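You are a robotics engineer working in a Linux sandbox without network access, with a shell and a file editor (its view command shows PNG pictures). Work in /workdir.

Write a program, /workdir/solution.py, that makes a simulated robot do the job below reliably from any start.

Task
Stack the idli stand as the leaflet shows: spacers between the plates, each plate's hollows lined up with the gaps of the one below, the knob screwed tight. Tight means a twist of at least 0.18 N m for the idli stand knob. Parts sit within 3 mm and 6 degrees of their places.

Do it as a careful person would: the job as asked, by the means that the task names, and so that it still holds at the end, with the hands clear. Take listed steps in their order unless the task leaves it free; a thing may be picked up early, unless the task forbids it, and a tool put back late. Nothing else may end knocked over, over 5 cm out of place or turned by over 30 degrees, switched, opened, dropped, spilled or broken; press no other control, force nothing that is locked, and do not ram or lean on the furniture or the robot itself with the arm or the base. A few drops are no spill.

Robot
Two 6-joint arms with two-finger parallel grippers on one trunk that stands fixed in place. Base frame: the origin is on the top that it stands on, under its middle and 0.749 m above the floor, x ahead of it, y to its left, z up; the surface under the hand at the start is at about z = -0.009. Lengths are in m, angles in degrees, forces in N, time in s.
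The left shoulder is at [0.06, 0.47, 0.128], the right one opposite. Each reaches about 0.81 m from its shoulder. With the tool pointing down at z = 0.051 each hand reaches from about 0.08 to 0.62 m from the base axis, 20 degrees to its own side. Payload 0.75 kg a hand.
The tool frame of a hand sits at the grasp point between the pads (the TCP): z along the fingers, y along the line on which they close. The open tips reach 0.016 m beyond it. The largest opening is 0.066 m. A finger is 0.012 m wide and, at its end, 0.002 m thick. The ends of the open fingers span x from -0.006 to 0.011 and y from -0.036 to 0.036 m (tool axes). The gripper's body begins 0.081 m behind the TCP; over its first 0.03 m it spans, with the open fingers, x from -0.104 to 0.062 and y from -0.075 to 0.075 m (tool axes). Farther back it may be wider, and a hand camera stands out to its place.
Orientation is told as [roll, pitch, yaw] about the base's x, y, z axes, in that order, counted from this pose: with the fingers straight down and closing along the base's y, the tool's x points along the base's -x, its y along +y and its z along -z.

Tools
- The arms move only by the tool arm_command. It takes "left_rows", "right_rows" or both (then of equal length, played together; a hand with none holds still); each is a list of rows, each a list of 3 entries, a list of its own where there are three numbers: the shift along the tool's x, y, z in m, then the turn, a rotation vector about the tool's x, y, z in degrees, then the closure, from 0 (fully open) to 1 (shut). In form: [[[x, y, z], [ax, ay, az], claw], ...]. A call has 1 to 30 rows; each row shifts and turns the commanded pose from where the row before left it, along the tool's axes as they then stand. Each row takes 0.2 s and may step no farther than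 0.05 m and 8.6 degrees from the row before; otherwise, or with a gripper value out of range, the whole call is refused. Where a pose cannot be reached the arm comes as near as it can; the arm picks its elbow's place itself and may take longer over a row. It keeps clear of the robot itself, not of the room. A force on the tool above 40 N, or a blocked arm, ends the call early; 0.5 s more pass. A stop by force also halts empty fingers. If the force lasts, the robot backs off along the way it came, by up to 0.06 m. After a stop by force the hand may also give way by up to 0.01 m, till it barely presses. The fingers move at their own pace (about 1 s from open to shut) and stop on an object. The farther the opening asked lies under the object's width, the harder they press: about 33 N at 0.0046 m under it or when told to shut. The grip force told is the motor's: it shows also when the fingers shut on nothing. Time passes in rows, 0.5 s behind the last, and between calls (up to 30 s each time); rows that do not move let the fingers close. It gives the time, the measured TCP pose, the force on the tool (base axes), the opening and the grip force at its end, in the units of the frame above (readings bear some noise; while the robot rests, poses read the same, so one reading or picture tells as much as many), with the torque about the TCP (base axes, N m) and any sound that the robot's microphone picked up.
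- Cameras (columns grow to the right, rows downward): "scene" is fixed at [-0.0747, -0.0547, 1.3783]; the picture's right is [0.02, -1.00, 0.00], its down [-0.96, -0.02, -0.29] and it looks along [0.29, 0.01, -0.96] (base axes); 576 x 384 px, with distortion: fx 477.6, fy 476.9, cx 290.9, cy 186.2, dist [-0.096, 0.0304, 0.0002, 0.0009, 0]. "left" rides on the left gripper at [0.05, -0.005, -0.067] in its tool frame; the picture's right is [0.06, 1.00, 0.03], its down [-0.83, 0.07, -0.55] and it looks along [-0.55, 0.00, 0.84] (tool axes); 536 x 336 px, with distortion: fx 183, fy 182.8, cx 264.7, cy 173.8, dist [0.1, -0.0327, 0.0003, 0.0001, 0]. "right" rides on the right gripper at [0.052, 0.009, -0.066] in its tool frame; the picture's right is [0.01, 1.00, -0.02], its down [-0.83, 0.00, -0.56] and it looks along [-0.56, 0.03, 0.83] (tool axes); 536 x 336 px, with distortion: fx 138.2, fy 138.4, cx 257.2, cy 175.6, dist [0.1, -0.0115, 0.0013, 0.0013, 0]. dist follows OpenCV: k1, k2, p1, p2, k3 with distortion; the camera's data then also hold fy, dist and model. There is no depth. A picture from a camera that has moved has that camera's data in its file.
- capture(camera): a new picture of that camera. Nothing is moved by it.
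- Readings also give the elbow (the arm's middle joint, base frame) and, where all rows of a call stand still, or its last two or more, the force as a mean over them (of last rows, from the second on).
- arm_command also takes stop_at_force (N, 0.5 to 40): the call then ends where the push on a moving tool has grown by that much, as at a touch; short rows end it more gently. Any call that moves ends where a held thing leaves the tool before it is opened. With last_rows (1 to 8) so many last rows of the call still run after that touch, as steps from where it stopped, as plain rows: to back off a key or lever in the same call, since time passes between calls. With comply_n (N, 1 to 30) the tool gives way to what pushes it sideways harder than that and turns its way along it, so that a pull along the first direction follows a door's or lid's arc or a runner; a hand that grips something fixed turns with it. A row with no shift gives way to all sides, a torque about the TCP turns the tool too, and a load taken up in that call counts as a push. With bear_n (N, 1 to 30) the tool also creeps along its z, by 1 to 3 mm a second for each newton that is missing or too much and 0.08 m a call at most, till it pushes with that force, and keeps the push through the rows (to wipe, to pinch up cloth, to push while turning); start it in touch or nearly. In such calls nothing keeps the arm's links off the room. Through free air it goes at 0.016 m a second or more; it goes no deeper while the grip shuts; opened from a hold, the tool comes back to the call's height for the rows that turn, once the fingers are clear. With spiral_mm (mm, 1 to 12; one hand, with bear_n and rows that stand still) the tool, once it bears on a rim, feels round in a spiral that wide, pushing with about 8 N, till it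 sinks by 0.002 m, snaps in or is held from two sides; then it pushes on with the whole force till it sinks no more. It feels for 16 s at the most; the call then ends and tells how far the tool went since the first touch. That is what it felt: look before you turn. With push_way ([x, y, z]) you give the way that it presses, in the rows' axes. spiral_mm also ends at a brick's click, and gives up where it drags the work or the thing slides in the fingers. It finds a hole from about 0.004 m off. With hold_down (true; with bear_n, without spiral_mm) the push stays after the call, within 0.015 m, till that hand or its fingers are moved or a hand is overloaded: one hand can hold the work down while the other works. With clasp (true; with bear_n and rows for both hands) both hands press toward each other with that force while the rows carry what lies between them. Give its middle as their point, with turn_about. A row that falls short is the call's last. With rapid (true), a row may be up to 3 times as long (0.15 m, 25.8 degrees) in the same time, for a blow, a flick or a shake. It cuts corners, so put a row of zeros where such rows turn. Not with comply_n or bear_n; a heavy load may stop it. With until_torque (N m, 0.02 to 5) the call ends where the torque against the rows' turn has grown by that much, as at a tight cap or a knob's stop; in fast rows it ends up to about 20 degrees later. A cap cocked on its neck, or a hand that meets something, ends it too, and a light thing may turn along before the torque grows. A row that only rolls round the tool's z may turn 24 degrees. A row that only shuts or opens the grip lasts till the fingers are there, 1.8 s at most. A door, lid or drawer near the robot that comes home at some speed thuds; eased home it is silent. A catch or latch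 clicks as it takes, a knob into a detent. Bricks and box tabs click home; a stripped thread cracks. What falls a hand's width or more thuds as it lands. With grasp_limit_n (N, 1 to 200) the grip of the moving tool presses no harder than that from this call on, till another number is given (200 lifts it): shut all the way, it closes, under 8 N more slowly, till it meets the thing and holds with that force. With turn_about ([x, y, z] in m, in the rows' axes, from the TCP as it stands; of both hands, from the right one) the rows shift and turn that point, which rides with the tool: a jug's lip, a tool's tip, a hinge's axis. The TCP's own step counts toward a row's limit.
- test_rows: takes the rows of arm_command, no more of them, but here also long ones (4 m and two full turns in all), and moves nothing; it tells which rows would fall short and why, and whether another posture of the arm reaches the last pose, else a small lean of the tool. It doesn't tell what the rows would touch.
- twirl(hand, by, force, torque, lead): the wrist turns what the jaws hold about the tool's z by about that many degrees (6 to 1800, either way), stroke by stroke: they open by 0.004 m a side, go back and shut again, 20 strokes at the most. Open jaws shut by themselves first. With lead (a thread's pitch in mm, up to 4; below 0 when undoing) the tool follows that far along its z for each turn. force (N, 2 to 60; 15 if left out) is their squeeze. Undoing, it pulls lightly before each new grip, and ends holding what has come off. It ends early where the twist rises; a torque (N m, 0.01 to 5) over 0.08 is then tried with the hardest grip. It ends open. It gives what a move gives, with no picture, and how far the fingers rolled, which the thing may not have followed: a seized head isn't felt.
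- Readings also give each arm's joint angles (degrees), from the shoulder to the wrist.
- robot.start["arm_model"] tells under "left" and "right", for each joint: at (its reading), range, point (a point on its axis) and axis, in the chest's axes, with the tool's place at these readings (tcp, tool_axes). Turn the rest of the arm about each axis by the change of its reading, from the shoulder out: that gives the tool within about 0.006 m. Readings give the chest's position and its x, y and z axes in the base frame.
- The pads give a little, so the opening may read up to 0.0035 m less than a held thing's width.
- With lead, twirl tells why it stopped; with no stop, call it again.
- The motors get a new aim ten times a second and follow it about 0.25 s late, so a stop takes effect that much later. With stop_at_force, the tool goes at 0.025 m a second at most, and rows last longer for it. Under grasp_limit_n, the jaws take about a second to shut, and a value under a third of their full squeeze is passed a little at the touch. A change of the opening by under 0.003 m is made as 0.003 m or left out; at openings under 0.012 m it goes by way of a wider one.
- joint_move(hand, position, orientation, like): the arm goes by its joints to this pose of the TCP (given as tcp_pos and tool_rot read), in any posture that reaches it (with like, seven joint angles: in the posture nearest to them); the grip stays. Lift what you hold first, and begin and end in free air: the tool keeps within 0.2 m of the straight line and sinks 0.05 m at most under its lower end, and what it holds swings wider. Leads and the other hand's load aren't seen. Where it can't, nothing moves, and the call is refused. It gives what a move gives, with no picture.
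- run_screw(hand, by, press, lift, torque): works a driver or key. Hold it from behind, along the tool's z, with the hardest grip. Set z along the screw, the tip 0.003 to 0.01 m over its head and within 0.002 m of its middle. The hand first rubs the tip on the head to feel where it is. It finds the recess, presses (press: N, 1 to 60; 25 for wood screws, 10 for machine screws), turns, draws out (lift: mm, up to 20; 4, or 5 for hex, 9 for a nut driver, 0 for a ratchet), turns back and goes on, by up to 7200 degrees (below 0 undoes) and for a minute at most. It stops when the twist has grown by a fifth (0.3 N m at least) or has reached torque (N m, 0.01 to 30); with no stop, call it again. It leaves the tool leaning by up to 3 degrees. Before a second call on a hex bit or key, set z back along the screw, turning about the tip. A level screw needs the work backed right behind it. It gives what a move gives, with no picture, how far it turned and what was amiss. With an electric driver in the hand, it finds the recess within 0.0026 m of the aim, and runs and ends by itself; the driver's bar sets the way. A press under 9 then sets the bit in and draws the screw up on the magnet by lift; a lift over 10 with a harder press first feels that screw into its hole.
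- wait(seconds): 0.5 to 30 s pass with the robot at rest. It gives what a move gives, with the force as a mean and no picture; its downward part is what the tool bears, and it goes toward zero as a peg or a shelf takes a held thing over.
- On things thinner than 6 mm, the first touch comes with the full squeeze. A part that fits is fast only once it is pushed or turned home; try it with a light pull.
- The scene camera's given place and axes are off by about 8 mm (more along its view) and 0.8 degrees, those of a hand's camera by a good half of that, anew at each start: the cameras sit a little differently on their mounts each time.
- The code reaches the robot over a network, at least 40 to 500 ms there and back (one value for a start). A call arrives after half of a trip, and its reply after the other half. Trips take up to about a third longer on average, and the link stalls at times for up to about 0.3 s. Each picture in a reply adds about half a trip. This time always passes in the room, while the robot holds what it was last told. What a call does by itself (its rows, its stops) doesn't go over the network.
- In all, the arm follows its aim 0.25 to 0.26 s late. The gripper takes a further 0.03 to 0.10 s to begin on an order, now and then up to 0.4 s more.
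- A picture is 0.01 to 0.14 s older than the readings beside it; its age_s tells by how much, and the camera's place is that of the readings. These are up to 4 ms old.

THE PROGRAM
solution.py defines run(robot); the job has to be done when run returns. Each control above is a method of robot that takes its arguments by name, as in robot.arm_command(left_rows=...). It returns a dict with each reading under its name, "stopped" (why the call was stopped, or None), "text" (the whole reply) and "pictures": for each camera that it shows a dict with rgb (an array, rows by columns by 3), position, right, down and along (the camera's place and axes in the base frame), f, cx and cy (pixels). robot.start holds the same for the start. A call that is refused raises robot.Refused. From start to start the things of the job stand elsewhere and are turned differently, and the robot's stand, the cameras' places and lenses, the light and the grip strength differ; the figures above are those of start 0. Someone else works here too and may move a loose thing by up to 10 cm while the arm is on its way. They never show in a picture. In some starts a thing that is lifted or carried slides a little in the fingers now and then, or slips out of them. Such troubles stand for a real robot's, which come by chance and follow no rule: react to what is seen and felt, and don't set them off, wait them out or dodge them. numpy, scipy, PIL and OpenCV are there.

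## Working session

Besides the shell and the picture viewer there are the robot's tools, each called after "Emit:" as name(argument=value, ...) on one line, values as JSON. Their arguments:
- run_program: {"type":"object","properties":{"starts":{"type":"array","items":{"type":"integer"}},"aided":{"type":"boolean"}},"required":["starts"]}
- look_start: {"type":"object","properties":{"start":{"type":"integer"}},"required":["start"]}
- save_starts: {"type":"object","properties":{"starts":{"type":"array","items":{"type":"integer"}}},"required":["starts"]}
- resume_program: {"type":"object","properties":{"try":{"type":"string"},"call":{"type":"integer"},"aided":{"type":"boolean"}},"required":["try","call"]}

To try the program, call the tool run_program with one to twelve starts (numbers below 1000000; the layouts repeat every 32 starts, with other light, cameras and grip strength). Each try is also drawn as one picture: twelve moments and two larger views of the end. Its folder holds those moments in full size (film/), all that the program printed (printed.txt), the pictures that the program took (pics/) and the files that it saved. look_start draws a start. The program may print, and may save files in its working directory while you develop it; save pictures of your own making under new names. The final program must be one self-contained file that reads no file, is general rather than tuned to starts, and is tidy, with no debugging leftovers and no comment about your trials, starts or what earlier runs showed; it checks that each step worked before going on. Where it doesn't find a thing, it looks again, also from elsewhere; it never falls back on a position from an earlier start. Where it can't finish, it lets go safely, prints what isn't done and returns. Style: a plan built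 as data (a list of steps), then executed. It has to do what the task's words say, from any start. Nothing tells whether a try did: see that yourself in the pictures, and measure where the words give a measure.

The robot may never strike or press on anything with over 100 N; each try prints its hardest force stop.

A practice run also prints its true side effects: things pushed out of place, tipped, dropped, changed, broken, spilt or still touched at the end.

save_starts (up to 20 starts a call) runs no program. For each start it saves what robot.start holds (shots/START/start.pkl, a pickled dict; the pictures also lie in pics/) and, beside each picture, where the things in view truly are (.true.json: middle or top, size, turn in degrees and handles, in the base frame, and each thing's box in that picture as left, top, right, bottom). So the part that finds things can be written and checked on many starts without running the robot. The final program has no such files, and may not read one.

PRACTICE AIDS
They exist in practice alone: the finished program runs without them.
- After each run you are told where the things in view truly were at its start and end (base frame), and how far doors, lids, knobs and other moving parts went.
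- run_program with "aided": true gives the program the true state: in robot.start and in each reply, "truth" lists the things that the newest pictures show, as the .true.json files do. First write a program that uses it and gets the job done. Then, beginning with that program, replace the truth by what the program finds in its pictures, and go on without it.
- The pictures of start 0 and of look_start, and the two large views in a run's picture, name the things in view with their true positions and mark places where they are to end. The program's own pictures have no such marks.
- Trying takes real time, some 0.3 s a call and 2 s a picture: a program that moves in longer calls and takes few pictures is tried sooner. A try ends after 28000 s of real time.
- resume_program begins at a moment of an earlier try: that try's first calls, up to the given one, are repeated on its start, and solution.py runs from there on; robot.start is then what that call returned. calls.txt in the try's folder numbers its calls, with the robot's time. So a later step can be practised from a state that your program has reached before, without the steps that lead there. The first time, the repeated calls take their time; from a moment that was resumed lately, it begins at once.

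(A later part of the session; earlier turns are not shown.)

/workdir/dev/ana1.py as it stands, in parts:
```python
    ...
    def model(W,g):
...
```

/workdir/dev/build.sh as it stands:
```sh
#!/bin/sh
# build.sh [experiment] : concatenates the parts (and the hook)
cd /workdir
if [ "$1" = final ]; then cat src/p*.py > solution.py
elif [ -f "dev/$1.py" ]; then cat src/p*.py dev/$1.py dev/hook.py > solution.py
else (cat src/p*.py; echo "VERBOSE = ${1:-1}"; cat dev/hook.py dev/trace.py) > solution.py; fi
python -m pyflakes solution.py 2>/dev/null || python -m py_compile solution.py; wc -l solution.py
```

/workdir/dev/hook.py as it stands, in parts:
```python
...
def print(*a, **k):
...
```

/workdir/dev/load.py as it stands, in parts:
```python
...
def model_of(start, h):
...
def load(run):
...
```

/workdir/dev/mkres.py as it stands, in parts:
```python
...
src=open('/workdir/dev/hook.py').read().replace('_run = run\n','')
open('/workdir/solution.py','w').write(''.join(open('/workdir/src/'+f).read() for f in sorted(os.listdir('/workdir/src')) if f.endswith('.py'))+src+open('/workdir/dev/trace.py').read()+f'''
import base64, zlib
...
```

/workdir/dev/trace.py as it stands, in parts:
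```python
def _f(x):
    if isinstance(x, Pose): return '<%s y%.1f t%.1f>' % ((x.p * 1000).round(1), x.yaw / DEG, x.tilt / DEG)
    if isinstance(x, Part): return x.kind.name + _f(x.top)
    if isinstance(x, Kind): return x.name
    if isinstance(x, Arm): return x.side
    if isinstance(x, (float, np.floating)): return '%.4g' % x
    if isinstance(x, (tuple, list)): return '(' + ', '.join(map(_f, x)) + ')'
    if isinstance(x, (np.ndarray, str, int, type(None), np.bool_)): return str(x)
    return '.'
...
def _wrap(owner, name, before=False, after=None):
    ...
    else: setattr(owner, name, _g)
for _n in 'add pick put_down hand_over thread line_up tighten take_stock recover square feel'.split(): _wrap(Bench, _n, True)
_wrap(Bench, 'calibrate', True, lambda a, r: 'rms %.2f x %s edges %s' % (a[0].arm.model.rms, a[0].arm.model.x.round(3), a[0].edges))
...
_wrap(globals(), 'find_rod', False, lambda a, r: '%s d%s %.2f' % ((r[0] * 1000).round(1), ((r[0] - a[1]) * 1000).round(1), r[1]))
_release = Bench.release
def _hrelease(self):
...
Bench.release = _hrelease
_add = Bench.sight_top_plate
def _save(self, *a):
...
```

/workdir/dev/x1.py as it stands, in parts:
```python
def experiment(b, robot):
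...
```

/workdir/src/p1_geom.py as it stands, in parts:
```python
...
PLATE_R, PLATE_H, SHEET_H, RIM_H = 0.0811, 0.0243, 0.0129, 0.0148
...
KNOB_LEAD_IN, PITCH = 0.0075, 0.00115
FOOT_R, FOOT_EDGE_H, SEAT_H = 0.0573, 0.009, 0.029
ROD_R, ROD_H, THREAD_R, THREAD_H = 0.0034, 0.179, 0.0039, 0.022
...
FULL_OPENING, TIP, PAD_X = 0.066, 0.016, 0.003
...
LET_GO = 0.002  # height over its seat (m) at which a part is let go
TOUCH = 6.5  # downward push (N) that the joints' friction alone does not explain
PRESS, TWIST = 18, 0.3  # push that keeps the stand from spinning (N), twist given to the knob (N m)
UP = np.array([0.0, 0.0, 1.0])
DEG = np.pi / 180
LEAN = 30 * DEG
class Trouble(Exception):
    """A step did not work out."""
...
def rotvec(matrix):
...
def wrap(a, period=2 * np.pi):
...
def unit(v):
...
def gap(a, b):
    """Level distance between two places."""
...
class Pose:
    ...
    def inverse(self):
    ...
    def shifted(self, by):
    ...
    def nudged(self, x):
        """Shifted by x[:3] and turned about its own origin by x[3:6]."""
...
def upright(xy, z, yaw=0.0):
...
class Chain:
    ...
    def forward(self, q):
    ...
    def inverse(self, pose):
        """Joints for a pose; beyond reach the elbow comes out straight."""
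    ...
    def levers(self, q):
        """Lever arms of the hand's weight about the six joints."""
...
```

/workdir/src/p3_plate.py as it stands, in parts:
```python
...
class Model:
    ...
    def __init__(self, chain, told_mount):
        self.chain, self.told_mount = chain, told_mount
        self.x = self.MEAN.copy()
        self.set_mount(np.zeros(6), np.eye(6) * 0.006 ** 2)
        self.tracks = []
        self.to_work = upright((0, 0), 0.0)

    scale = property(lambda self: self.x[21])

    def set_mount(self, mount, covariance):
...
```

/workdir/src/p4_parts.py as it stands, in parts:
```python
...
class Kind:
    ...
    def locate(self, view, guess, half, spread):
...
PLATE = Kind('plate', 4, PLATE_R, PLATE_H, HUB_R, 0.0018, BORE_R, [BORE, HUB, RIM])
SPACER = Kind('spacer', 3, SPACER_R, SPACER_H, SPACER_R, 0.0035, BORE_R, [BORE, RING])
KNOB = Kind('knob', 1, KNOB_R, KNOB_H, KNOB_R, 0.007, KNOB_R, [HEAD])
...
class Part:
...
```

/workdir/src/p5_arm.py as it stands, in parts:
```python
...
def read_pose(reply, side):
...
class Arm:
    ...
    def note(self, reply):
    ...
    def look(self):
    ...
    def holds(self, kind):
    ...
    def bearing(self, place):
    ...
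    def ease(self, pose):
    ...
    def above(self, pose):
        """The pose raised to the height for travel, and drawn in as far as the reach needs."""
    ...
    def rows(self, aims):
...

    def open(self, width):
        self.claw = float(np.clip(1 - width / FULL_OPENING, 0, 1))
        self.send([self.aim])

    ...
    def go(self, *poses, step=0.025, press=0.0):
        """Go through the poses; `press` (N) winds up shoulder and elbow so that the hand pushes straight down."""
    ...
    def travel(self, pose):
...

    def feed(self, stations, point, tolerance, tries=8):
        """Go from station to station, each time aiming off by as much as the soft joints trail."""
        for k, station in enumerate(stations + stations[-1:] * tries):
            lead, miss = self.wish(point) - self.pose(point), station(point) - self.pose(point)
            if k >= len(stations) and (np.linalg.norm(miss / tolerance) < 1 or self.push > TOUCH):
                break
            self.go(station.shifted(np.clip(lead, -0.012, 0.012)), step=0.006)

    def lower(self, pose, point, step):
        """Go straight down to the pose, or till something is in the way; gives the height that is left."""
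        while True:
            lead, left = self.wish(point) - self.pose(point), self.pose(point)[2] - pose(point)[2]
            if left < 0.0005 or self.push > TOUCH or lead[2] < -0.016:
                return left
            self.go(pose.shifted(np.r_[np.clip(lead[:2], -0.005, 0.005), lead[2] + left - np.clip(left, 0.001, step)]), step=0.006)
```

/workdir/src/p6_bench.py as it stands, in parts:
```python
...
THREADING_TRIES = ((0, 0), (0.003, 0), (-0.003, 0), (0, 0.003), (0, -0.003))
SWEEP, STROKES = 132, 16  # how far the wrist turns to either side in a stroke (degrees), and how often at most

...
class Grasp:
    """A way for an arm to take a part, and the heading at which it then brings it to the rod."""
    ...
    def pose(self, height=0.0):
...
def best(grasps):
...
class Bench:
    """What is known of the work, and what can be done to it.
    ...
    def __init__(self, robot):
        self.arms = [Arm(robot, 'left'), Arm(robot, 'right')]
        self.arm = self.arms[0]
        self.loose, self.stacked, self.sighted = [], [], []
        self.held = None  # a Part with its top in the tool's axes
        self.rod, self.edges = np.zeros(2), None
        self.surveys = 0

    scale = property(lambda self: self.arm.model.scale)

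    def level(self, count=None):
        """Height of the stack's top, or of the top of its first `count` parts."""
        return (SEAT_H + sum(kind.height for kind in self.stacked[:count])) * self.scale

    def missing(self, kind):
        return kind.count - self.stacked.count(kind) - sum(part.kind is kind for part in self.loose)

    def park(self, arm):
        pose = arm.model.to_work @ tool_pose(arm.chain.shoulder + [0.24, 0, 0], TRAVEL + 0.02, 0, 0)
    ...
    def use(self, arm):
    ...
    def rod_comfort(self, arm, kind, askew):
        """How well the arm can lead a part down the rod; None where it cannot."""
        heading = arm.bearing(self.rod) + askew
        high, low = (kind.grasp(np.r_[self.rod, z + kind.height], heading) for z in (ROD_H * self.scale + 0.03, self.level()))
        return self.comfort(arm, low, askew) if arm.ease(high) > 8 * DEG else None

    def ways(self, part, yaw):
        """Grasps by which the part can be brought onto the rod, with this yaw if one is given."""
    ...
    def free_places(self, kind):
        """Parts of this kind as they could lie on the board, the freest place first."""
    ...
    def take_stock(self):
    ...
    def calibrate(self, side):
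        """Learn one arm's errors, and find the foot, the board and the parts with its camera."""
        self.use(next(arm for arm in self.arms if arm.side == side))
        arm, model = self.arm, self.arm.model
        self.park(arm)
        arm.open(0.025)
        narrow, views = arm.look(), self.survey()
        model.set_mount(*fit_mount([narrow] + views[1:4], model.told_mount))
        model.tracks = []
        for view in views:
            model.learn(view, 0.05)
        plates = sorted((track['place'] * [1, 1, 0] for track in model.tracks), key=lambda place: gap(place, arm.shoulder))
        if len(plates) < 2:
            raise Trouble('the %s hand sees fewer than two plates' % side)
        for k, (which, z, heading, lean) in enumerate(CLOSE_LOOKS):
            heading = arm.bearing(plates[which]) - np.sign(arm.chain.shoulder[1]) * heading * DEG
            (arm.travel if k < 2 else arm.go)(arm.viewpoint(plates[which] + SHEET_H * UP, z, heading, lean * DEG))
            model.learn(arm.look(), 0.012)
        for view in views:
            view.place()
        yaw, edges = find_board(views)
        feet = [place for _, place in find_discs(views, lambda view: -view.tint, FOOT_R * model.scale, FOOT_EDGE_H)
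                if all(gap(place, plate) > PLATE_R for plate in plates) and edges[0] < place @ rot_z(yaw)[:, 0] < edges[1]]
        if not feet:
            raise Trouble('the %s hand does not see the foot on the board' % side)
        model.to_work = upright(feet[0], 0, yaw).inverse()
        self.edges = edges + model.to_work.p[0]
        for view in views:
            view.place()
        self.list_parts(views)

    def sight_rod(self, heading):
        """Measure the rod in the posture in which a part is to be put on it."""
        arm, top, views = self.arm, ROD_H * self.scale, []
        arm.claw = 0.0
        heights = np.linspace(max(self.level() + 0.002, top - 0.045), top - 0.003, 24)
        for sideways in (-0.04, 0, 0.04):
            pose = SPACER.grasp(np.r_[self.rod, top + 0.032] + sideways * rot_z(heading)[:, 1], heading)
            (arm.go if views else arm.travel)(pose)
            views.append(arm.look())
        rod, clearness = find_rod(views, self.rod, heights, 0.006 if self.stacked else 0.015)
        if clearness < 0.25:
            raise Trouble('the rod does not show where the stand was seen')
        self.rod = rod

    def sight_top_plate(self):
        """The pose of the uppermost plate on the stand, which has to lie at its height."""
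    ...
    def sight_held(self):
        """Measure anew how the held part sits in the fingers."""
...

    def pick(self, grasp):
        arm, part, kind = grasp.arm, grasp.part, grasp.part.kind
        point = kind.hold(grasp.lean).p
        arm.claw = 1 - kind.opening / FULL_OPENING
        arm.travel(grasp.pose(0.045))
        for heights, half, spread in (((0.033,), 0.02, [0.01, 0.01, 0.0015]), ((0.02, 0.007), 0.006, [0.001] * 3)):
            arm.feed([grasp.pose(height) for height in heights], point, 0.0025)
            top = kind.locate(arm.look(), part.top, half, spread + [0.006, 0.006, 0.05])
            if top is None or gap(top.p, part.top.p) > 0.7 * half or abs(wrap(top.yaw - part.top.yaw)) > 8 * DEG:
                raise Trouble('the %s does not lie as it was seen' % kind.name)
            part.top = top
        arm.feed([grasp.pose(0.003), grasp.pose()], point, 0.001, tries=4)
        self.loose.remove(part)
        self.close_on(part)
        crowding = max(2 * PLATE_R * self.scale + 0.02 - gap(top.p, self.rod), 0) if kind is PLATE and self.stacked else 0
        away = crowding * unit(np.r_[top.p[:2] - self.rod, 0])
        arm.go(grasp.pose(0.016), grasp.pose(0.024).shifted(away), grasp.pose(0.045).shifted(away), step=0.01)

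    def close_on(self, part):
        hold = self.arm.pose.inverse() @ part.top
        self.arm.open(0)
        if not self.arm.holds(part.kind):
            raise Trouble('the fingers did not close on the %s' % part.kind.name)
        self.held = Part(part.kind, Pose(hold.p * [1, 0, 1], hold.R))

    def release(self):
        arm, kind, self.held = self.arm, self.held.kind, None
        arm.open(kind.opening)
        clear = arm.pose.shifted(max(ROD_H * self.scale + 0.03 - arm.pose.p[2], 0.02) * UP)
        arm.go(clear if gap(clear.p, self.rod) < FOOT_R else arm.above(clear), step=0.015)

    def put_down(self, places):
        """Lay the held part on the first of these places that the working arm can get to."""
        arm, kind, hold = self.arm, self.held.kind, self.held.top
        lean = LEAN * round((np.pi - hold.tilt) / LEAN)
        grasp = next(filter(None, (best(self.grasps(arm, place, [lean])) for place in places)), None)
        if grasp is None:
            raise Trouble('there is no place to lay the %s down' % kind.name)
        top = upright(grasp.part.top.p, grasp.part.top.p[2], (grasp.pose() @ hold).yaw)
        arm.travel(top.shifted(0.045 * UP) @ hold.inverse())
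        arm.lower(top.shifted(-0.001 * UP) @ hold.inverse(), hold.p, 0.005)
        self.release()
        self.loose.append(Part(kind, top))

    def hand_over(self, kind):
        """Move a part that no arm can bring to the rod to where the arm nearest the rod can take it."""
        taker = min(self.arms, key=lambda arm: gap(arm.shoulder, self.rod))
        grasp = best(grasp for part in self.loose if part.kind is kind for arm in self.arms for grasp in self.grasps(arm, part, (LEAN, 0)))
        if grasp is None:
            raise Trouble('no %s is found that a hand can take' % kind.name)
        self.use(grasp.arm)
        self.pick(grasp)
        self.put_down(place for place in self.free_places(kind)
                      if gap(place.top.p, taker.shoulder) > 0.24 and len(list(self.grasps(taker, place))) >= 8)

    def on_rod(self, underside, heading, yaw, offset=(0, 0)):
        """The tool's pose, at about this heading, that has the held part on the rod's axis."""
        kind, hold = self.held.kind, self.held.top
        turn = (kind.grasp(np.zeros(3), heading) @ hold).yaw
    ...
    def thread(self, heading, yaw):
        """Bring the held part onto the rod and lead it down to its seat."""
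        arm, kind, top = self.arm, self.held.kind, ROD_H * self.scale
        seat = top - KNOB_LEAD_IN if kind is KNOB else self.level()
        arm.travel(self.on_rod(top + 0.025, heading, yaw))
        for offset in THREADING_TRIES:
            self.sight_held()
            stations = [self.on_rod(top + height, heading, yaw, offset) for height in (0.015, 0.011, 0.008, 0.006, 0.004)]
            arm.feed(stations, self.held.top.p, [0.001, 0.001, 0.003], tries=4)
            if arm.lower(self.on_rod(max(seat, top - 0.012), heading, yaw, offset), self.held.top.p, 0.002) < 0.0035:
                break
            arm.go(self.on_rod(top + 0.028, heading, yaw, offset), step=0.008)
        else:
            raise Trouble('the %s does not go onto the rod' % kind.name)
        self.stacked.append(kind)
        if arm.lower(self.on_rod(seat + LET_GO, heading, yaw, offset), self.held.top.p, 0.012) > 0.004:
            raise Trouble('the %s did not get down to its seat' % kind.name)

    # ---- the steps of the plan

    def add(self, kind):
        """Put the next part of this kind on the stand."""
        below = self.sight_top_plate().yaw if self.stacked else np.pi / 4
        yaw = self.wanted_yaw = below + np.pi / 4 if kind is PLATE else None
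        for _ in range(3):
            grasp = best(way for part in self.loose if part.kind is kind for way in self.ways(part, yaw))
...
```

```bash
cd /workdir
python - <<'E'
p='/workdir/src/p5_arm.py'; s=open(p).read()
a=s.index("    def feed(self"); b=s.index("    def lower(self")
s=s[:a]+'''    def feed(self, stations, point, tolerance, tries=4):
        """Go from station to station, aiming off by as much as the soft joints trail."""
        lead, miss = self.wish(point) - self.pose(point), np.zeros(3)
        for k, station in enumerate(stations + stations[-1:] * tries):
            if k >= len(stations) and (np.linalg.norm(miss / tolerance) < 1 or self.push > TOUCH):
                break
            lead = np.clip(lead + miss * [1, 1, 0.5], -0.012, 0.012)
            self.go(station.shifted(lead), step=0.006)
            miss = station(point) - self.pose(point)

'''+s[b:]
s=s.replace('''    def open(self, width):''','''    def settle(self):
        """Have the robot aim where the hand is, whatever has become of earlier rows."""
        reply = self.robot.wait(seconds=0.5)
        reply = self.robot.joint_move(hand=self.side, position=reply[self.side + '_tcp_pos'],
                                      orientation=reply[self.side + '_tool_rot'], like=reply[self.side + '_joint angles'])
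        self.aim = read_pose(reply, self.side)
        self.note(reply)

    def open(self, width):''')
open(p,'w').write(s)

p='/workdir/src/p6_bench.py'; s=open(p).read()
s=s.replace('''        self.held = None  # a Part with its top in the tool's axes
''','''        self.held = None  # a Part with its top in the tool's axes
        self.carried = None  # the kind of part that has left the table and has no new place yet
        self.lost_on_rod = None  # the kind of part that has left the fingers over the rod
        self.wanted_yaw = 0.0
''')
s=s.replace('''    scale = property(lambda self: self.arm.model.scale)
''','''    scale = property(lambda self: self.arm.model.scale)
    nearest = property(lambda self: min(self.arms, key=lambda arm: gap(arm.shoulder, self.rod)))
''')
s=s.replace('''        arm, model = self.arm, self.arm.model
        self.park(arm)
''','''        arm, model = self.arm, self.arm.model
        model.forget()
        self.park(arm)
''').replace("        model.tracks = []\n","")
s=s.replace('''        self.edges = edges + model.to_work.p[0]
''','''        self.rod = np.zeros(2)
        if gap(arm.shoulder, self.rod) < WORKING_REACH:
            self.sight_rod(arm.bearing(self.rod), 0.018)
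            model.to_work, self.rod = model.to_work.shifted(-np.r_[self.rod, 0]), np.zeros(2)
        self.edges = edges + model.to_work.p[0]
''')
s=s.replace("def sight_rod(self, heading):","def sight_rod(self, heading, half=0.007):").replace("heights, 0.006 if self.stacked else 0.015)","heights, half)")
s=s.replace('''        arm = self.arm
        arm.claw = 0.0
        guess = upright(self.rod''','''        if gap(self.arm.shoulder, self.rod) > WORKING_REACH:
            self.use(self.nearest)
        arm = self.arm
        arm.claw = 0.0
        guess = upright(self.rod''')
s=s.replace("if arm.ease(high) > 8 * DEG else None","if arm.ease(high) > 8 * DEG and gap(arm.shoulder, self.rod) < WORKING_REACH else None")
s=s.replace("SWEEP, STROKES =","WORKING_REACH = 0.59  # an arm works on the rod only within this distance (m) of its shoulder\nSWEEP, STROKES =")
a=s.index("    def pick(self"); b=s.index("    def put_down(")
s=s[:a]+'''    def close_on(self, part):
        hold = self.arm.pose.inverse() @ part.top
        self.arm.open(0)
        if not self.arm.holds(part.kind):
            raise Trouble('the fingers did not close on the %s' % part.kind.name)
        self.held = Part(part.kind, Pose(hold.p * [1, 0, 1], hold.R))

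    def rise(self):
        arm = self.arm
        clear = Pose(arm.pose.p + max(ROD_H * self.scale + 0.045 - arm.pose.p[2], 0) * UP, arm.wish.R)
        arm.go(clear if gap(clear.p, self.rod) < FOOT_R else arm.above(clear), step=0.015)

    def release(self):
        self.held = self.carried = None
        self.arm.open(max(self.arm.opening, 0.021) + 0.016 * (self.arm.claw == 1))
        self.rise()

    def pick(self, grasp):
        arm, part, kind = grasp.arm, grasp.part, grasp.part.kind
        point = kind.hold(grasp.lean).p
        arm.claw = 1 - kind.opening / FULL_OPENING
        arm.travel(grasp.pose(0.045))
        for heights, half, spread in (((0.033,), 0.024, [0.01, 0.01, 0.0015]), ((0.022, 0.014, 0.008), 0.006, [0.001] * 3)):
            arm.feed([grasp.pose(height) for height in heights], point, [0.002, 0.002, 0.006])
            top = kind.locate(arm.look(), part.top, half, spread + [0.006, 0.006, 0.05])
            if top is None or gap(top.p, part.top.p) > 0.7 * half or abs(wrap(top.yaw - part.top.yaw)) > 8 * DEG:
                raise Trouble('the %s does not lie as it was seen' % kind.name)
            part.top = top
        arm.lower(grasp.pose(), point, 0.0025)
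        self.close_on(part)
        self.loose.remove(part)
        self.carried = kind
        crowding = max(2 * PLATE_R * self.scale + 0.02 - gap(top.p, self.rod), 0) if kind is PLATE and self.stacked else 0
        away = crowding * unit(np.r_[top.p[:2] - self.rod, 0])
        arm.go(grasp.pose(0.016), grasp.pose(0.024).shifted(away), grasp.pose(0.045).shifted(away), step=0.01)

    def grip_uppermost(self, yaw=0.0):
        """Close the fingers on the uppermost part of the stack."""
        arm, part = self.arm, Part(self.stacked[-1], upright(self.rod, self.level(), yaw))
        grasp, point = Grasp(0, arm, part, arm.bearing(self.rod), LEAN), part.kind.hold().p
        arm.claw = 1 - part.kind.opening / FULL_OPENING
        arm.travel(grasp.pose(ROD_H * self.scale + 0.035 - self.level()))
        arm.lower(grasp.pose(0.01), point, 0.012)
        arm.lower(grasp.pose(0.001), point, 0.0025)
        self.close_on(part)

    def feel_for_lost_part(self):
        """A part that has left the fingers over the rod may have slid down it."""
        self.use(self.nearest)
        self.sight_rod(self.arm.bearing(self.rod))
        self.stacked.append(self.lost_on_rod)
        try:
            self.grip_uppermost()
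        except Trouble:
            self.stacked.pop()
        self.lost_on_rod = None
        self.release()

'''+s[b:]
s=s.replace("        taker = min(self.arms, key=lambda arm: gap(arm.shoulder, self.rod))\n","").replace("taker","self.nearest")
s=s.replace('''        self.stacked.append(kind)
        if arm.lower(self.on_rod(seat + LET_GO''','''        if arm.lower(self.on_rod(seat + LET_GO''')
s=s.replace("[0.001, 0.001, 0.003], tries=4)","[0.001, 0.001, 0.004])")
a=s.index("    # ---- the steps of the plan")
s=s[:a]+'''    def make_safe(self):
        """Empty the working hand and take it out of the way; where the loose parts lie is no longer sure."""
        arm, kind = self.arm, self.carried
        if kind and arm.holds(kind):
            self.rise()
            self.put_down(self.free_places(kind))
        else:
            if kind and gap(arm.pose.p, self.rod) < 0.03:
                self.lost_on_rod = kind
            self.release()
        self.park(arm)
        arm.settle()
        self.loose = []

    # ---- the steps of the plan

    def add(self, kind, place):
        """Put a part on the stand, as the one at this place from the bottom."""
        if self.lost_on_rod:
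            self.feel_for_lost_part()
        if len(self.stacked) > place:
            return
        if self.missing(kind):
            self.take_stock()
        below = self.sight_top_plate().yaw if self.stacked else np.pi / 4
        yaw = self.wanted_yaw = below + np.pi / 4 if kind is PLATE else None
        for _ in range(3):
            grasp = best(way for part in self.loose if part.kind is kind for way in self.ways(part, yaw))
            if grasp:
                break
            self.hand_over(kind)
        else:
            raise Trouble('no arm can bring a %s to the rod' % kind.name)
        self.use(grasp.arm)
        self.sight_rod(grasp.rod_heading)
        self.pick(grasp)
        self.thread(grasp.rod_heading, yaw)
        self.stacked.append(kind)
        self.release()

    def line_up(self):
        """See that the top plate has its hollows over the gaps of the one below, and turn it if not."""
        for _ in range(3):
            yaw = self.sight_top_plate().yaw
            if abs(wrap(yaw - self.wanted_yaw, np.pi / 2)) < 2.5 * DEG:
                return
            self.grip_uppermost(yaw)
            heading, underside = self.arm.bearing(self.rod), self.level(-1) + LET_GO
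            self.arm.go(self.on_rod(underside + 0.012, heading, None), step=0.006)
            self.sight_held()
            yaw = (self.arm.pose @ self.held.top).yaw
            turns = yaw + np.linspace(0, wrap(self.wanted_yaw - yaw, np.pi / 2), 8)
            self.arm.go(*(self.on_rod(underside + 0.008, heading, turn) for turn in turns))
            self.arm.lower(self.on_rod(underside, heading, turns[-1]), self.held.top.p, 0.002)
            self.release()
        raise Trouble('the plate does not stay lined up')

    def tighten(self):
        """Screw the knob down stroke by stroke, pressing on it so that the stand does not spin."""
        self.use(self.nearest)
        self.sight_top_plate()
        arm, middle = self.arm, self.arm.bearing(self.rod)
        knob = Part(KNOB, upright(self.rod, self.level()))

        def over(turn, height=0.0):
            left = max((ROD_H * self.scale - KNOB_LEAD_IN) - self.level(-1) - PITCH * self.screwed / 360, 0)
            return KNOB.grasp(knob.top.p + (left + height) * UP, middle - turn * DEG, 0)

        arm.claw = 1 - KNOB.opening / FULL_OPENING
        arm.travel(over(0, 0.025))
        arm.lower(over(0), KNOB.hold(0).p, 0.004)
        knob.top.p[:2] += (arm.wish.p - arm.pose.p)[:2]
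        turn = 0
        for _ in range(STROKES):
            arm.go(*(over(angle) for angle in np.linspace(turn, -SWEEP, 4)))
            turn = -SWEEP
            self.close_on(knob)
            arm.go(over(turn), step=0.008, press=PRESS)
            while turn < SWEEP and self.twisted < TWIST:
                by = 24 if self.twisted < 0.08 else 8
                turn, self.screwed = turn + by, self.screwed + by
                arm.go(over(turn), press=PRESS)
                self.twists.append(arm.twist)
            arm.go(over(turn), step=0.008)
            if self.twisted >= TWIST:
                break
            arm.open(KNOB.opening)
        self.release()
        if self.twisted < TWIST or self.screwed < 720:
            raise Trouble('the knob does not run down and get tight')

    def inspect(self):
        top = self.sight_top_plate()
        print('final yaw %.1f' % (wrap(top.yaw - np.pi / 4, np.pi / 2) / DEG), 'screwed', self.screwed, self.twists[-3:])


def make_plan():
    """The steps of the job: what each is called, the method that does it, and its arguments."""
    plan = [('calibrate the %s arm' % side, Bench.calibrate, [side]) for side in ('left', 'right')]
    for place, kind in enumerate([PLATE, SPACER, PLATE, SPACER, PLATE, SPACER, PLATE]):
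        name = '%s %d' % (kind.name, place // 2 + 1)
        plan.append(('stack ' + name, Bench.add, [kind, place]))
        if kind is PLATE:
            plan.append(('line up ' + name, Bench.line_up, []))
    return plan + [('put the knob on', Bench.add, [KNOB, 7]), ('tighten the knob', Bench.tighten, []),
                   ('inspect the stand', Bench.inspect, [])]


def attempt(robot, name, action, *arguments):
    try:
        action(*arguments)
    except (Trouble, robot.Refused) as trouble:
        print('%s: %s' % (name, trouble))
        return False
    return True


def run(robot):
    bench, plan, failures = Bench(robot), make_plan(), 0
    while plan and failures < ATTEMPTS:
        name, action, arguments = plan[0]
        if attempt(robot, name, action, bench, *arguments):
            plan, failures = plan[1:], 0
        elif any(attempt(robot, 'let go', bench.make_safe) for _ in range(3)):
            failures += 1
        else:
            break
    attempt(robot, 'clear the hand', bench.park, bench.arm)
    print('Not done: ' + ', '.join(name for name, _, _ in plan) if plan else 'The stand is stacked and its knob is tight.')
'''
s=s.replace("        self.surveys = 0\n","        self.surveys = 0\n        self.screwed, self.twists = 0, []  # how far the knob has been turned (degrees), and the twists read on the way\n")
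s=s.replace("    nearest = property(","    twisted = property(lambda self: self.twists[-1] - np.median(self.twists) if self.twists else 0)\n    nearest = property(")
s=s.replace("SWEEP, STROKES =","ATTEMPTS = 5  # of each step\nSWEEP, STROKES =")
open(p,'w').write(s)
p='/workdir/src/p3_plate.py'; s=open(p).read()
s=s.replace('''        self.x = self.MEAN.copy()
        self.set_mount(np.zeros(6), np.eye(6) * 0.006 ** 2)
        self.tracks = []
        self.to_work = upright((0, 0), 0.0)

    scale = property(lambda self: self.x[21])
''','''        self.forget()

    scale = property(lambda self: self.x[21])

    def forget(self):
        self.x = self.MEAN.copy()
        self.set_mount(np.zeros(6), np.eye(6) * 0.006 ** 2)
        self.tracks = []
        self.to_work = upright((0, 0), 0.0)
''')
open(p,'w').write(s)
p='/workdir/dev/trace.py'; s=open(p).read()
a=s.index("_release = Bench.release"); b=s.index("_add = Bench.sight_top_plate")
s=s[:a]+s[b:]
s=s.replace("recover square feel","make_safe feel_for_lost_part grip_uppermost").replace("    if isinstance(x, Kind)","    if isinstance(x, Grasp): return '%s %s score %.1f askew %.0f lean %.0f reach %.2f' % (x.arm.side, _f(x.part), x.score, (x.heading - x.arm.bearing(x.part.top.p)) / DEG, x.lean / DEG, gap(x.arm.shoulder, x.part.top.p))\n    if isinstance(x, Kind)")
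s+='''_wrap(Bench, 'close_on', False, lambda a, r: _f(a[0].held.top.p * 1000 - a[0].held.kind.hold(LEAN * round((np.pi - a[0].held.top.tilt) / LEAN)).p * 1000) + ' ' + a[0].held.kind.name)
'''
open(p,'w').write(s)
E
sh dev/build.sh 1
```

```text
1466 solution.py
```

Emit:
run_program(starts=[50,38,45,58], aided=true)

```text
start 50: the program ran to its end; ended at 807 s after 741 calls; force stops 0; side effects: none; picture: runs/022_start50/film.png
truly, at the start (base frame, m): idli plate middle [0.249, 0.13, 0.014], turned 116.0 degrees; steel spacer middle [0.208, -0.023, 0.009], turned 12.0 degrees; idli plate middle [0.388, -0.339, 0.014], turned -55.0 degrees; steel spacer middle [0.207, -0.091, 0.009], turned 141.0 degrees; idli plate middle [0.369, -0.016, 0.014], turned -79.0 degrees; steel spacer middle [0.184, -0.307, 0.009], turned -38.0 degrees; idli plate middle [0.254, -0.494, 0.014], turned 4.0 degrees; idli stand knob middle [0.191, -0.353, 0.015], turned 55.0 degrees; idli stand foot middle [0.274, -0.186, 0.09], turned -88.0 degrees; blue work board middle [0.312, -0.184, 0.0], turned -88.0 degrees; idli stand leaflet middle [0.586, -0.176, 0.122], turned -88.0 degrees
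truly, at the end (base frame, m): idli plate middle [0.274, -0.19, 0.153], turned 138.0 degrees; steel spacer middle [0.274, -0.189, 0.061], turned 10.0 degrees; idli plate middle [0.274, -0.19, 0.043], turned -88.0 degrees; steel spacer middle [0.274, -0.19, 0.098], turned -154.0 degrees; idli plate middle [0.274, -0.19, 0.079], turned -44.0 degrees; steel spacer middle [0.274, -0.19, 0.135], turned -6.0 degrees; idli plate middle [0.273, -0.189, 0.116], turned 93.0 degrees; idli stand knob middle [0.274, -0.189, 0.177], turned 36.0 degrees; idli stand foot middle [0.274, -0.189, 0.09], turned -89.0 degrees; blue work board middle [0.312, -0.185, 0.0], turned -88.0 degrees; steel liner middle [0.603, -0.52, 0.024], turned -88.0 degrees; green checked napkin middle [0.223, -0.792, 0.009], its own corners [[0.333, -0.813, -0.008], [0.309, -0.714, -0.008], [0.132, -0.786, -0.008], [0.244, -0.906, -0.005]], 29% lying open
stack plate 3: stopped in row 3 (right hand): the held thing left the tool; the commanded pose is now the measured one
final yaw 0.9 screwed 2072 [0.28, 0.31, 0.4]
The stand is stacked and its knob is tight.

start 38: the program ran to its end; ended at 1026 s after 739 calls; force stops 0; side effects: none; picture: runs/022_start38/film.png
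truly, at the start (base frame, m): idli plate middle [0.309, 0.181, 0.019], turned -91.0 degrees; steel spacer middle [0.265, 0.03, 0.014], turned 178.0 degrees; idli plate middle [0.412, -0.273, 0.019], turned 121.0 degrees; steel spacer middle [0.246, -0.01, 0.014], turned -179.0 degrees; idli plate middle [0.411, 0.025, 0.019], turned -121.0 degrees; steel spacer middle [0.23, -0.232, 0.014], turned 103.0 degrees; idli plate middle [0.263, -0.403, 0.019], turned -8.0 degrees; idli stand knob middle [0.227, -0.291, 0.02], turned 160.0 degrees; idli stand foot middle [0.309, -0.117, 0.094], turned -93.0 degrees; blue work board middle [0.346, -0.119, 0.006], turned -93.0 degrees; steel liner middle [0.609, -0.476, 0.027], turned -93.0 degrees; idli stand leaflet middle [0.619, -0.131, 0.121], turned -93.0 degrees; red chapati box middle [0.568, -0.734, 0.025], turned -93.0 degrees; green checked napkin middle [0.209, -0.717, 0.015], its own corners [[0.317, -0.747, -0.003], [0.302, -0.646, -0.003], [0.119, -0.704, -0.003], [0.221, -0.833, 0.0]], 29% lying open
truly, at the end (base frame, m): idli plate middle [0.308, -0.12, 0.155], turned -47.0 degrees; steel spacer middle [0.308, -0.12, 0.137], turned -109.0 degrees; idli plate middle [0.309, -0.119, 0.047], turned 86.0 degrees; idli plate middle [0.308, -0.12, 0.119], turned 177.0 degrees; idli plate middle [0.309, -0.12, 0.083], turned 42.0 degrees; idli stand knob middle [0.308, -0.119, 0.178], turned -175.0 degrees; green checked napkin middle [0.209, -0.717, 0.015], its own corners [[0.317, -0.747, -0.003], [0.302, -0.646, -0.003], [0.119, -0.704, -0.003], [0.221, -0.833, 0.0]], 29% lying open; steel liner middle [0.609, -0.476, 0.027], turned -93.0 degrees; idli stand foot middle [0.308, -0.119, 0.094], turned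 -94.0 degrees; blue work board middle [0.345, -0.119, 0.006], turned -93.0 degrees
stack plate 4: no arm can bring a plate to the rod
final yaw 1.2 screwed 2112 [0.34, 0.42, 0.52]
The stand is stacked and its knob is tight.

start 45: the program ran to its end; ended at 935 s after 640 calls; force stops 0; side effects: none; picture: runs/022_start45/film.png
truly, at the start (base frame, m): idli plate middle [0.317, 0.272, 0.016], turned 155.0 degrees; steel spacer middle [0.272, 0.129, 0.011], turned 119.0 degrees; idli plate middle [0.445, -0.179, 0.016], turned 107.0 degrees; steel spacer middle [0.254, 0.087, 0.011], turned -117.0 degrees; idli plate middle [0.409, 0.118, 0.016], turned -11.0 degrees; steel spacer middle [0.285, -0.119, 0.011], turned 36.0 degrees; idli plate middle [0.314, -0.328, 0.016], turned 126.0 degrees; idli stand knob middle [0.289, -0.176, 0.016], turned 163.0 degrees; idli stand foot middle [0.333, -0.025, 0.091], turned -89.0 degrees; blue work board middle [0.371, -0.024, 0.002], turned -89.0 degrees; idli stand leaflet middle [0.646, -0.018, 0.128], turned -89.0 degrees; steel liner middle [0.658, -0.363, 0.026], turned -89.0 degrees
truly, at the end (base frame, m): idli plate middle [0.333, -0.028, 0.153], turned 132.0 degrees; idli plate middle [0.332, -0.028, 0.044], turned 89.0 degrees; idli plate middle [0.333, -0.027, 0.08], turned -46.0 degrees; idli plate middle [0.333, -0.028, 0.117], turned 180.0 degrees; idli stand knob middle [0.333, -0.027, 0.177], turned 65.0 degrees; green checked napkin middle [0.276, -0.631, 0.011], its own corners [[0.385, -0.653, -0.006], [0.363, -0.553, -0.006], [0.184, -0.623, -0.006], [0.295, -0.745, -0.004]], 29% lying open
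final yaw -4.1 screwed 2664 [0.19, 0.15, 0.53]
The stand is stacked and its knob is tight.

start 58: the program ran to its end; ended at 746 s after 528 calls; force stops 0; side effects: none; picture: runs/022_start58/film.png
truly, at the start (base frame, m): idli plate middle [0.348, 0.2, 0.023], turned 142.0 degrees; steel spacer middle [0.29, 0.102, 0.018], turned 23.0 degrees; idli plate middle [0.395, -0.243, 0.023], turned -101.0 degrees; steel spacer middle [0.273, 0.028, 0.018], turned 39.0 degrees; idli plate middle [0.418, 0.043, 0.023], turned 124.0 degrees; steel spacer middle [0.251, -0.18, 0.018], turned -85.0 degrees; idli plate middle [0.284, -0.375, 0.023], turned -14.0 degrees; idli stand knob middle [0.207, -0.246, 0.024], turned -165.0 degrees; idli stand foot middle [0.317, -0.091, 0.1], turned -97.0 degrees; blue work board middle [0.355, -0.096, 0.009], turned -97.0 degrees; idli stand leaflet middle [0.628, -0.128, 0.135], turned -97.0 degrees; steel liner middle [0.593, -0.471, 0.032], turned -97.0 degrees
truly, at the end (base frame, m): idli plate middle [0.339, 0.209, 0.023], turned 144.0 degrees; steel spacer middle [0.29, 0.102, 0.018], turned 23.0 degrees; idli plate middle [0.316, -0.093, 0.052], turned -96.0 degrees; steel spacer middle [0.317, -0.094, 0.108], turned 116.0 degrees; idli plate middle [0.418, 0.043, 0.023], turned 124.0 degrees; idli plate middle [0.317, -0.094, 0.089], turned 39.0 degrees; idli stand knob middle [0.207, -0.246, 0.024], turned -165.0 degrees; green checked napkin middle [0.177, -0.683, 0.018], its own corners [[0.283, -0.721, 0.0], [0.274, -0.619, 0.0], [0.088, -0.664, 0.0], [0.181, -0.8, 0.003]], 29% lying open; steel liner middle [0.593, -0.471, 0.032], turned -97.0 degrees; red chapati box middle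 [0.533, -0.726, 0.03], turned -97.0 degrees
stack plate 3: there is no place to lay the plate down
stack plate 3: there is no place to lay the plate down
stack plate 3: there is no place to lay the plate down
stack plate 3: there is no place to lay the plate down
stack plate 3: there is no place to lay the plate down
Not done: stack plate 3, line up plate 3, stack spacer 3, stack plate 4, line up plate 4, put the knob on, tighten the knob, inspect the stand
```

```bash
cd /workdir && for s in 38 58 45 50; do echo == $s; grep "^> pick\|^> put_down\|^> hand_over\|TROUBLE\|< close_on" runs/022_start$s/trace.txt | grep -v "knob$" | sed 's/ t0.0>/>/; s/^> pick (/\n/; s/) t [0-9.]*//; s/  < close_on/ =>/' | tr -d '\n' | sed 's/\(right\|left\) /\n\1 /g' | cut -c1-200 | head -14; echo; done; grep -A200 "^> tighten" runs/022_start45/trace.txt | grep "close_on/open\|tighten/open\|lower" | cut -c1-130
```

```text
== 38

right plate<[ 111.3 -151.3   23.3] y-55.9> score 2.6 askew 32 lean 30 reach 0.39 => [-0.1196  0.      0.1187] plate
right spacer<[ -72.6 -119.2   12.7] y0.0> score 2.6 askew -48 lean 30 reach 0.28 => [ 0.1345  0.     -0.8357] spacer
right plate<[ -31.  -288.2   23.3] y-95.3> score 2.3 askew -32 lean 30 reach 0.20 => [-0.0532  0.     -0.782 ] plate
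right spacer<[-66.6 104.8  12.7] y0.0> score 2.2 askew -72 lean 30 reach 0.49 => [-0.8502  0.     -0.322 ] spacer
right plate<[ 96.4 146.6  23.3] y61.5> score -0.2 askew 72 lean 30 reach 0.60 => [-0.1355 -0.     -0.1349] plate
right spacer<[-50.6 144.8  12.7] y0.0> score 1.4 askew -88 lean 30 reach 0.53 => [-0.4334  0.     -0.603 ] spacer> hand_over (plate
left plate<[-13.1 297.   23.3] y1.3> score 2.0 askew 0 lean 0 reach 0.38 => [-0.179  -0.     -0.0227] plate> put_down (.> hand_over (plate
left plate<[-10.1 200.   23.3] y-7.0> score 2.0 askew 0 lean 0 reach 0.46 => [-0.2259  0.     -0.2233] plate> put_down (.> hand_over (plate
left plate<[-10.1 200.   23.3] y-7.8> score 2.0 askew 0 lean 0 reach 0.46 => [-0.1623 -0.      0.078 ] plate> put_down (.! TROUBLE in add no arm can bring a plate to the rod
right plate<[-11.8 198.7  23.3] y171.3> score 1.1 askew -40 lean 30 reach 0.60 => [-1.3448 -0.      0.8185] plate
right knob<[ -73.  -178.3   24. ] y0.0> score 2.9 askew 32 lean 30 reach 0.23

== 58

right plate<[  96.  -141.9   24.2] y175.7> score 2.7 askew 40 lean 30 reach 0.40 => [-0.5203 -0.     -0.2475] plate
right spacer<[-54.4 -94.9  13.2] y0.0> score 3.0 askew -32 lean 30 reach 0.34 => [-0.4386 -0.     -0.0454] spacer
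right plate<[   0.1 -285.8   24.2] y-7.3> score 2.4 askew -32 lean 30 reach 0.24 => [ 0.2906 -0.     -0.3585] plate
right spacer<[-58.4 113.1  13.2] y0.0> score 1.6 askew -88 lean 30 reach 0.54 => [0.1801 0.     0.3872] spacer> hand_over (plate
left plate<[ -0.4 292.7  24.1] y148.6> score 2.0 askew 0 lean 0 reach 0.40 => [-0.2623  0.      0.2197] plate> put_down (.! TROUBLE in put_down there is no place to lay the plate down> put_down ((plat
left plate<[ -9.1 299.9  24.1] y149.3> score 2.0 askew 0 lean 0 reach 0.39 => [-0.0888 -0.     -0.8092] plate> put_down (.! TROUBLE in put_down there is no place to lay the plate down> put_down ((plat
left plate<[-14.4 300.1  24.2] y-30.8> score 2.0 askew 0 lean 0 reach 0.38 => [ 0.107  -0.      0.3717] plate> put_down (.! TROUBLE in put_down there is no place to lay the plate down> put_down ((plat
left plate<[-10.7 298.9  24.1] y-30.1> score 2.0 askew 0 lean 0 reach 0.39 => [-0.1954  0.     -0.3807] plate> put_down (.! TROUBLE in put_down there is no place to lay the plate down> put_down ((plat
left plate<[-10.8 300.3  24.1] y60.5> score 2.0 askew 0 lean 0 reach 0.39 => [ 0.2572  0.     -1.0863] plate> put_down (.! TROUBLE in put_down there is no place to lay the plate down> put_down ((plate

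== 45

right plate<[ 109.2 -156.5   23.7] y105.7> score 2.4 askew 24 lean 30 reach 0.49 => [-0.5998  0.     -0.3853] plate
right spacer<[-48.9 -91.3  12.8] y0.0> score 2.5 askew 32 lean 30 reach 0.42 => [-1.2289 -0.      1.2545] spacer
left plate<[ 80.7 141.9  23.7] y-102.7> score 1.9 askew 24 lean 30 reach 0.49 => [-0.4006  0.      0.2645] plate
left spacer<[-74.9 114.7  12.8] y0.0> score 1.8 askew -40 lean 30 reach 0.43 => [-0.2184  0.     -0.6604] spacer
right plate<[ -25.2 -302.5   23.7] y-145.1> score 1.9 askew -32 lean 30 reach 0.30 => [-0.1647 -0.      0.1376] plate
left spacer<[-57.1 153.5  12.8] y0.0> score 1.7 askew -40 lean 30 reach 0.40 => [ 0.7514 -0.      0.113 ] spacer
left plate<[ -9.2 295.   23.6] y153.3> score 0.8 askew -32 lean 30 reach 0.32 => [ 1.0617  0.     -0.6818] plate
right knob<[ -46.9 -149.3   24.3] y0.0> score 2.6 askew -32 lean 30 reach 0.38

== 50

right plate<[ 110.2 -156.8   23.8] y-147.3> score 2.6 askew 40 lean 30 reach 0.36 => [-0.255  -0.     -0.3919] plate
right spacer<[-61.3 162.1  12.9] y0.0> score 2.8 askew -32 lean 30 reach 0.47 => [-0.0538 -0.      0.3571] spacer
right plate<[100.7 164.8  23.8] y99.5> score 2.4 askew -24 lean 30 reach 0.55 => [ 0.0142  0.     -0.6954] plate
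right spacer<[-65.3  94.1  12.9] y0.0> score 2.5 askew -80 lean 30 reach 0.40 => [-0.0616 -0.     -0.472 ] spacer
right plate<[ -29.8 -307.1   23.8] y-178.2> score 2.2 askew -32 lean 30 reach 0.20 => [ 0.5647  0.     -0.9433] plate! TROUBLE in thread stopped in row 3 (
right hand): the held thing 
left the tool; the commanded pose is now the measured one
right plate<[ -31.4 -304.8   23.8] y5.7> score 1.7 askew -56 lean 30 reach 0.20 => [-0.315  -0.     -0.4906] plate
right spacer<[ -94.1 -116.5   12.9] y0.0> score 2.1 askew -32 lean 30 reach 0.21 => [-0.141   0.     -0.2884] spacer
right plate<[-14.3 317.1  23.8] y-66.4> score 0.6 askew -16 lean 30 reach 0.63 => [-0.3815 -0.      0.4657] plate
right knob<[ -88.1 -164.5   24.5] y0.0> score 0.8 askew 120 lean 30 reach 0.18

      m r tighten/lower/go 615.6 [  3.7  -1.2 211.4] lead [-6.9 -0.2  4.7] F [4.6, 7.2, 4.3] M 0.07 op 0.0471   
      m r tighten/lower/go 616.5 [  2.2  -2.2 200.7] lead [-7.3  0.1 11.4] F [8.0, 13.4, 4.7] M 0.09 op 0.0471   
      m r tighten/lower/go 617.5 [  1.2  -2.7 197.1] lead [-6.3  0.9 11. ] F [8.4, 13.7, 5.0] M -0.04 op 0.0471   
      m r tighten/lower/go 618.4 [  1.2  -2.1 195.8] lead [-6.3  1.1 10.3] F [7.6, 12.7, 3.5] M 0.0 op 0.0471   
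      m r tighten/lower/go 619.4 [  1.1  -2.  194. ] lead [-6.3  1.1 11.1] F [8.8, 13.9, 4.5] M 0.02 op 0.0471   
      m r tighten/close_on/open 625.3 [ -1.   -1.1 187. ] lead [-5.4  0.2  8.1] F [4.3, 7.4, 2.4] M -0.1 op 0.0306   
      m r attempt/tighten/open 644.3 [  0.4  -3.2 182.5] lead [-6.8  2.3 11.7] F [6.7, 10.6, 1.7] M 0.05 op 0.0466   
      m r tighten/close_on/open 653.7 [ -2.   -2.3 190.1] lead [-4.4  1.4  4.1] F [-5.8, -8.5, -0.8] M -0.07 op 0.0306   
      m r attempt/tighten/open 673.3 [  0.1  -2.3 181.6] lead [-6.5  1.4 11.8] F [2.4, 2.5, -1.1] M 0.13 op 0.0469   
      m r tighten/close_on/open 682.9 [ -1.5  -1.3 184.9] lead [-4.9  0.5  8.5] F [0.6, 1.8, -0.2] M -0.08 op 0.0304   
      m r attempt/tighten/open 701.9 [ -0.7  -2.6 183.1] lead [-5.7  1.7  9.5] F [-2.1, -2.6, -3.5] M 0.0 op 0.0471   
      m r tighten/close_on/open 711.6 [ -1.4  -1.  184.2] lead [-5.   0.1  8.3] F [-1.0, -1.3, 0.0] M -0.14 op 0.0306   
      m r attempt/tighten/open 730.8 [ -0.2  -1.9 179.9] lead [-6.2  1.  11.8] F [1.0, 2.0, -3.0] M 0.09 op 0.0471   
      m r tighten/close_on/open 740.2 [ -1.2  -0.7 182.8] lead [-5.2 -0.2  8.9] F [7.2, 12.4, 3.3] M -0.02 op 0.0304   
      m r attempt/tighten/open 759.6 [ -0.6  -1.6 179.8] lead [-5.8  0.7 11.1] F [2.2, 3.4, -1.4] M 0.1 op 0.0469   
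      m r tighten/close_on/open 769.4 [ -2.2  -0.9 187.8] lead [-4.1 -0.   3.1] F [0.7, 0.5, 0.1] M -0.05 op 0.0306   
      m r attempt/tighten/open 789.0 [  0.5  -3.2 180.3] lead [-6.9  2.3  9.7] F [1.9, 2.1, -2.2] M 0.09 op 0.0471   
      m r tighten/close_on/open 798.9 [ -2.   -2.3 188.7] lead [-4.4  1.4  1.3] F [-5.3, -8.1, -0.6] M -0.07 op 0.0308   
      m r attempt/tighten/open 818.1 [  0.   -3.2 182.5] lead [-6.4  2.3  7.2] F [2.8, 4.8, 0.3] M 0.08 op 0.0471   
      m r tighten/close_on/open 827.5 [ -1.4  -1.3 187.4] lead [-5.   0.4  2.4] F [-6.0, -9.2, -1.7] M -0.09 op 0.0308   
      m r attempt/tighten/open 846.8 [ -1.7  -1.8 183.2] lead [-4.7  1.   6.5] F [-0.4, -3.8, -4.1] M 0.13 op 0.0469   
      m r tighten/close_on/open 856.4 [ -1.6  -1.6 183. ] lead [-4.8  0.7  6.7] F [6.5, 12.5, 4.3] M -0.05 op 0.0306   
      m r attempt/tighten/open 875.7 [ -0.1  -1.7 179.5] lead [-6.3  0.8 10.3] F [2.0, 4.5, -1.6] M 0.03 op 0.0471   
      m r tighten/close_on/open 885.5 [ -1.2  -1.4 184.6] lead [-5.2  0.5  5.1] F [5.9, 10.1, 5.0] M -0.06 op 0.0306   
      m r attempt/tighten/open 908.1 [ -3.8   0.4 182.2] lead [-2.6 -1.3  7.6] F [-1.9, -2.0, -4.2] M 0.04 op 0.0473   
      m r tighten/close_on/open 917.8 [ -2.4  -0.2 185.7] lead [-4.  -0.7  4.1] F [-1.9, -3.6, -0.5] M -0.06 op 0.0308   
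```

```bash
cd /workdir && cat > /tmp/a.py <<'E'
exec(open('/workdir/dev/load.py').read())
for run,h in (('022_start45','right'),('022_start45','left'),('022_start38','right'),('022_start58','right'),('022_start50','right')):
    st,P,M=load(run); c=model_of(st,h).chain
    Q=[];A=[];T=[];Lv=[];tt=[]
    for m in M[2:]:
      if m['side']==h and 'settle' in m['by'] or m['r']['stopped']: break
      if m['side']==h and not m['r']['stopped'] and m['r'][h+'_opening']>0.033:
        q=c.inverse(read_pose(m['r'],h))
        if q[4]<20*DEG: continue
        p0=c.forward(q); J=np.array([np.r_[(c.forward(q+1e-5*e).p-p0.p),rotvec(c.forward(q+1e-5*e).R@p0.R.T)]/1e-5 for e in np.eye(6)])
        T.append(-J@np.r_[m['r'][h+'_wrist_force'],m['r'][h+'_ft_torque']]); Q.append(q); A.append(Pose(*m['aim'])); Lv.append(c.levers(q)); tt.append(m['r']['t'])
    Q,T,Lv,tt=map(np.array,(Q,T,Lv,tt)); a0=read_pose(st,h)
    def res(x):
        D=a0.nudged(x[:6])@a0.inverse(); o=[]
        for a,q,t,l in zip(A,Q,T,Lv):
            p=c.forward(q+t*x[6:12]+l*x[12:18]); a=D@a; o.append(np.r_[(a.p-p.p)*1000, rotvec(a.R@p.R.T)/DEG*3])
        return np.array(o)
    r=least_squares(lambda y:np.r_[res(y).ravel(),y*1],np.zeros(18),loss='soft_l1'); x=r.x
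    print(run[-2:],h[0],len(Q),'rms',res(x).std(0).round(1),'D',(x[:3]*1000).round(1),(x[3:6]/DEG).round(2),'K',(1/x[6:12]).round(0),'g',x[13:17].round(3), 'late',res(x)[-10:].mean(0).round(1))
    print('   start',st[h+'_tcp_pos'],st[h+'_tool_rot'],st[h+'_wrist_force'])
E
python /tmp/a.py
```

```text
45 r 119 rms [2.4 2.1 3.5 0.9 0.7 0.9] D [ 2.4 -1.   9.9] [ 0.86 -0.92 -0.1 ] K [ 192.  113. -462.  235. 6844.   21.] g [-0.054 -0.016 -0.021  0.05 ] late [ 0.2  0.1 -2.   1.3 -0.6  0.1]
   start [0.3518, -0.2244, 0.2197] [-0.7, 0.8, 0.3] [0.5, -0.7, 0.6]
45 l 81 rms [1.9 2.  2.8 1.  0.6 0.7] D [-0.6 -0.9 12.3] [-1.6  -1.23 -0.18] K [ 155.  102. -232.  346.  182.   32.] g [-0.056  0.009 -0.084 -0.198] late [ 0.5 -0.1  1.3  0.5 -0.1  0.4]
   start [0.3355, 0.1076, 0.2174] [1.1, 0.9, -0.4] [0.2, -0.4, 0.2]
38 r 191 rms [1.6 2.  3.8 0.9 0.7 0.7] D [-0.4 -1.1  6.8] [ 0.21 -1.17  0.12] K [ 750.  101. -871.  129. 4860.   21.] g [-0.044 -0.011 -0.043 -0.035] late [ 0.7  1.   4.8  1.2 -0.9  0.3]
   start [0.4217, -0.4247, 0.2606] [-0.2, 1.1, 0.1] [0.8, 0.5, 0.6]
58 r 96 rms [1.6 1.3 2.  0.9 0.7 0.8] D [-0.3 -0.3  7.1] [ 0.92 -1.19  0.2 ] K [ 271.  133. -571.  135.  199.   27.] g [-0.038 -0.018 -0.102 -0.121] late [ 0.7 -0.5 -0.2 -0.1  0.3 -0.5]
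   start [0.3123, -0.2782, 0.2839] [-0.7, 0.9, 0.2] [-0.2, -0.4, 0.1]
50 r 88 rms [1.1 1.1 1.9 0.8 0.7 0.8] D [-0.1  0.4  5. ] [ 0.66 -0.92  0.09] K [111. 262. 428. 387. 436.  50.] g [-0.021 -0.027 -0.095 -0.067] late [-0.5  0.3 -0.6 -0.1  0.6  0.1]
   start [0.2907, -0.3016, 0.3366] [-0.7, 0.9, 0.1] [0.7, 0.3, 1.1]
```

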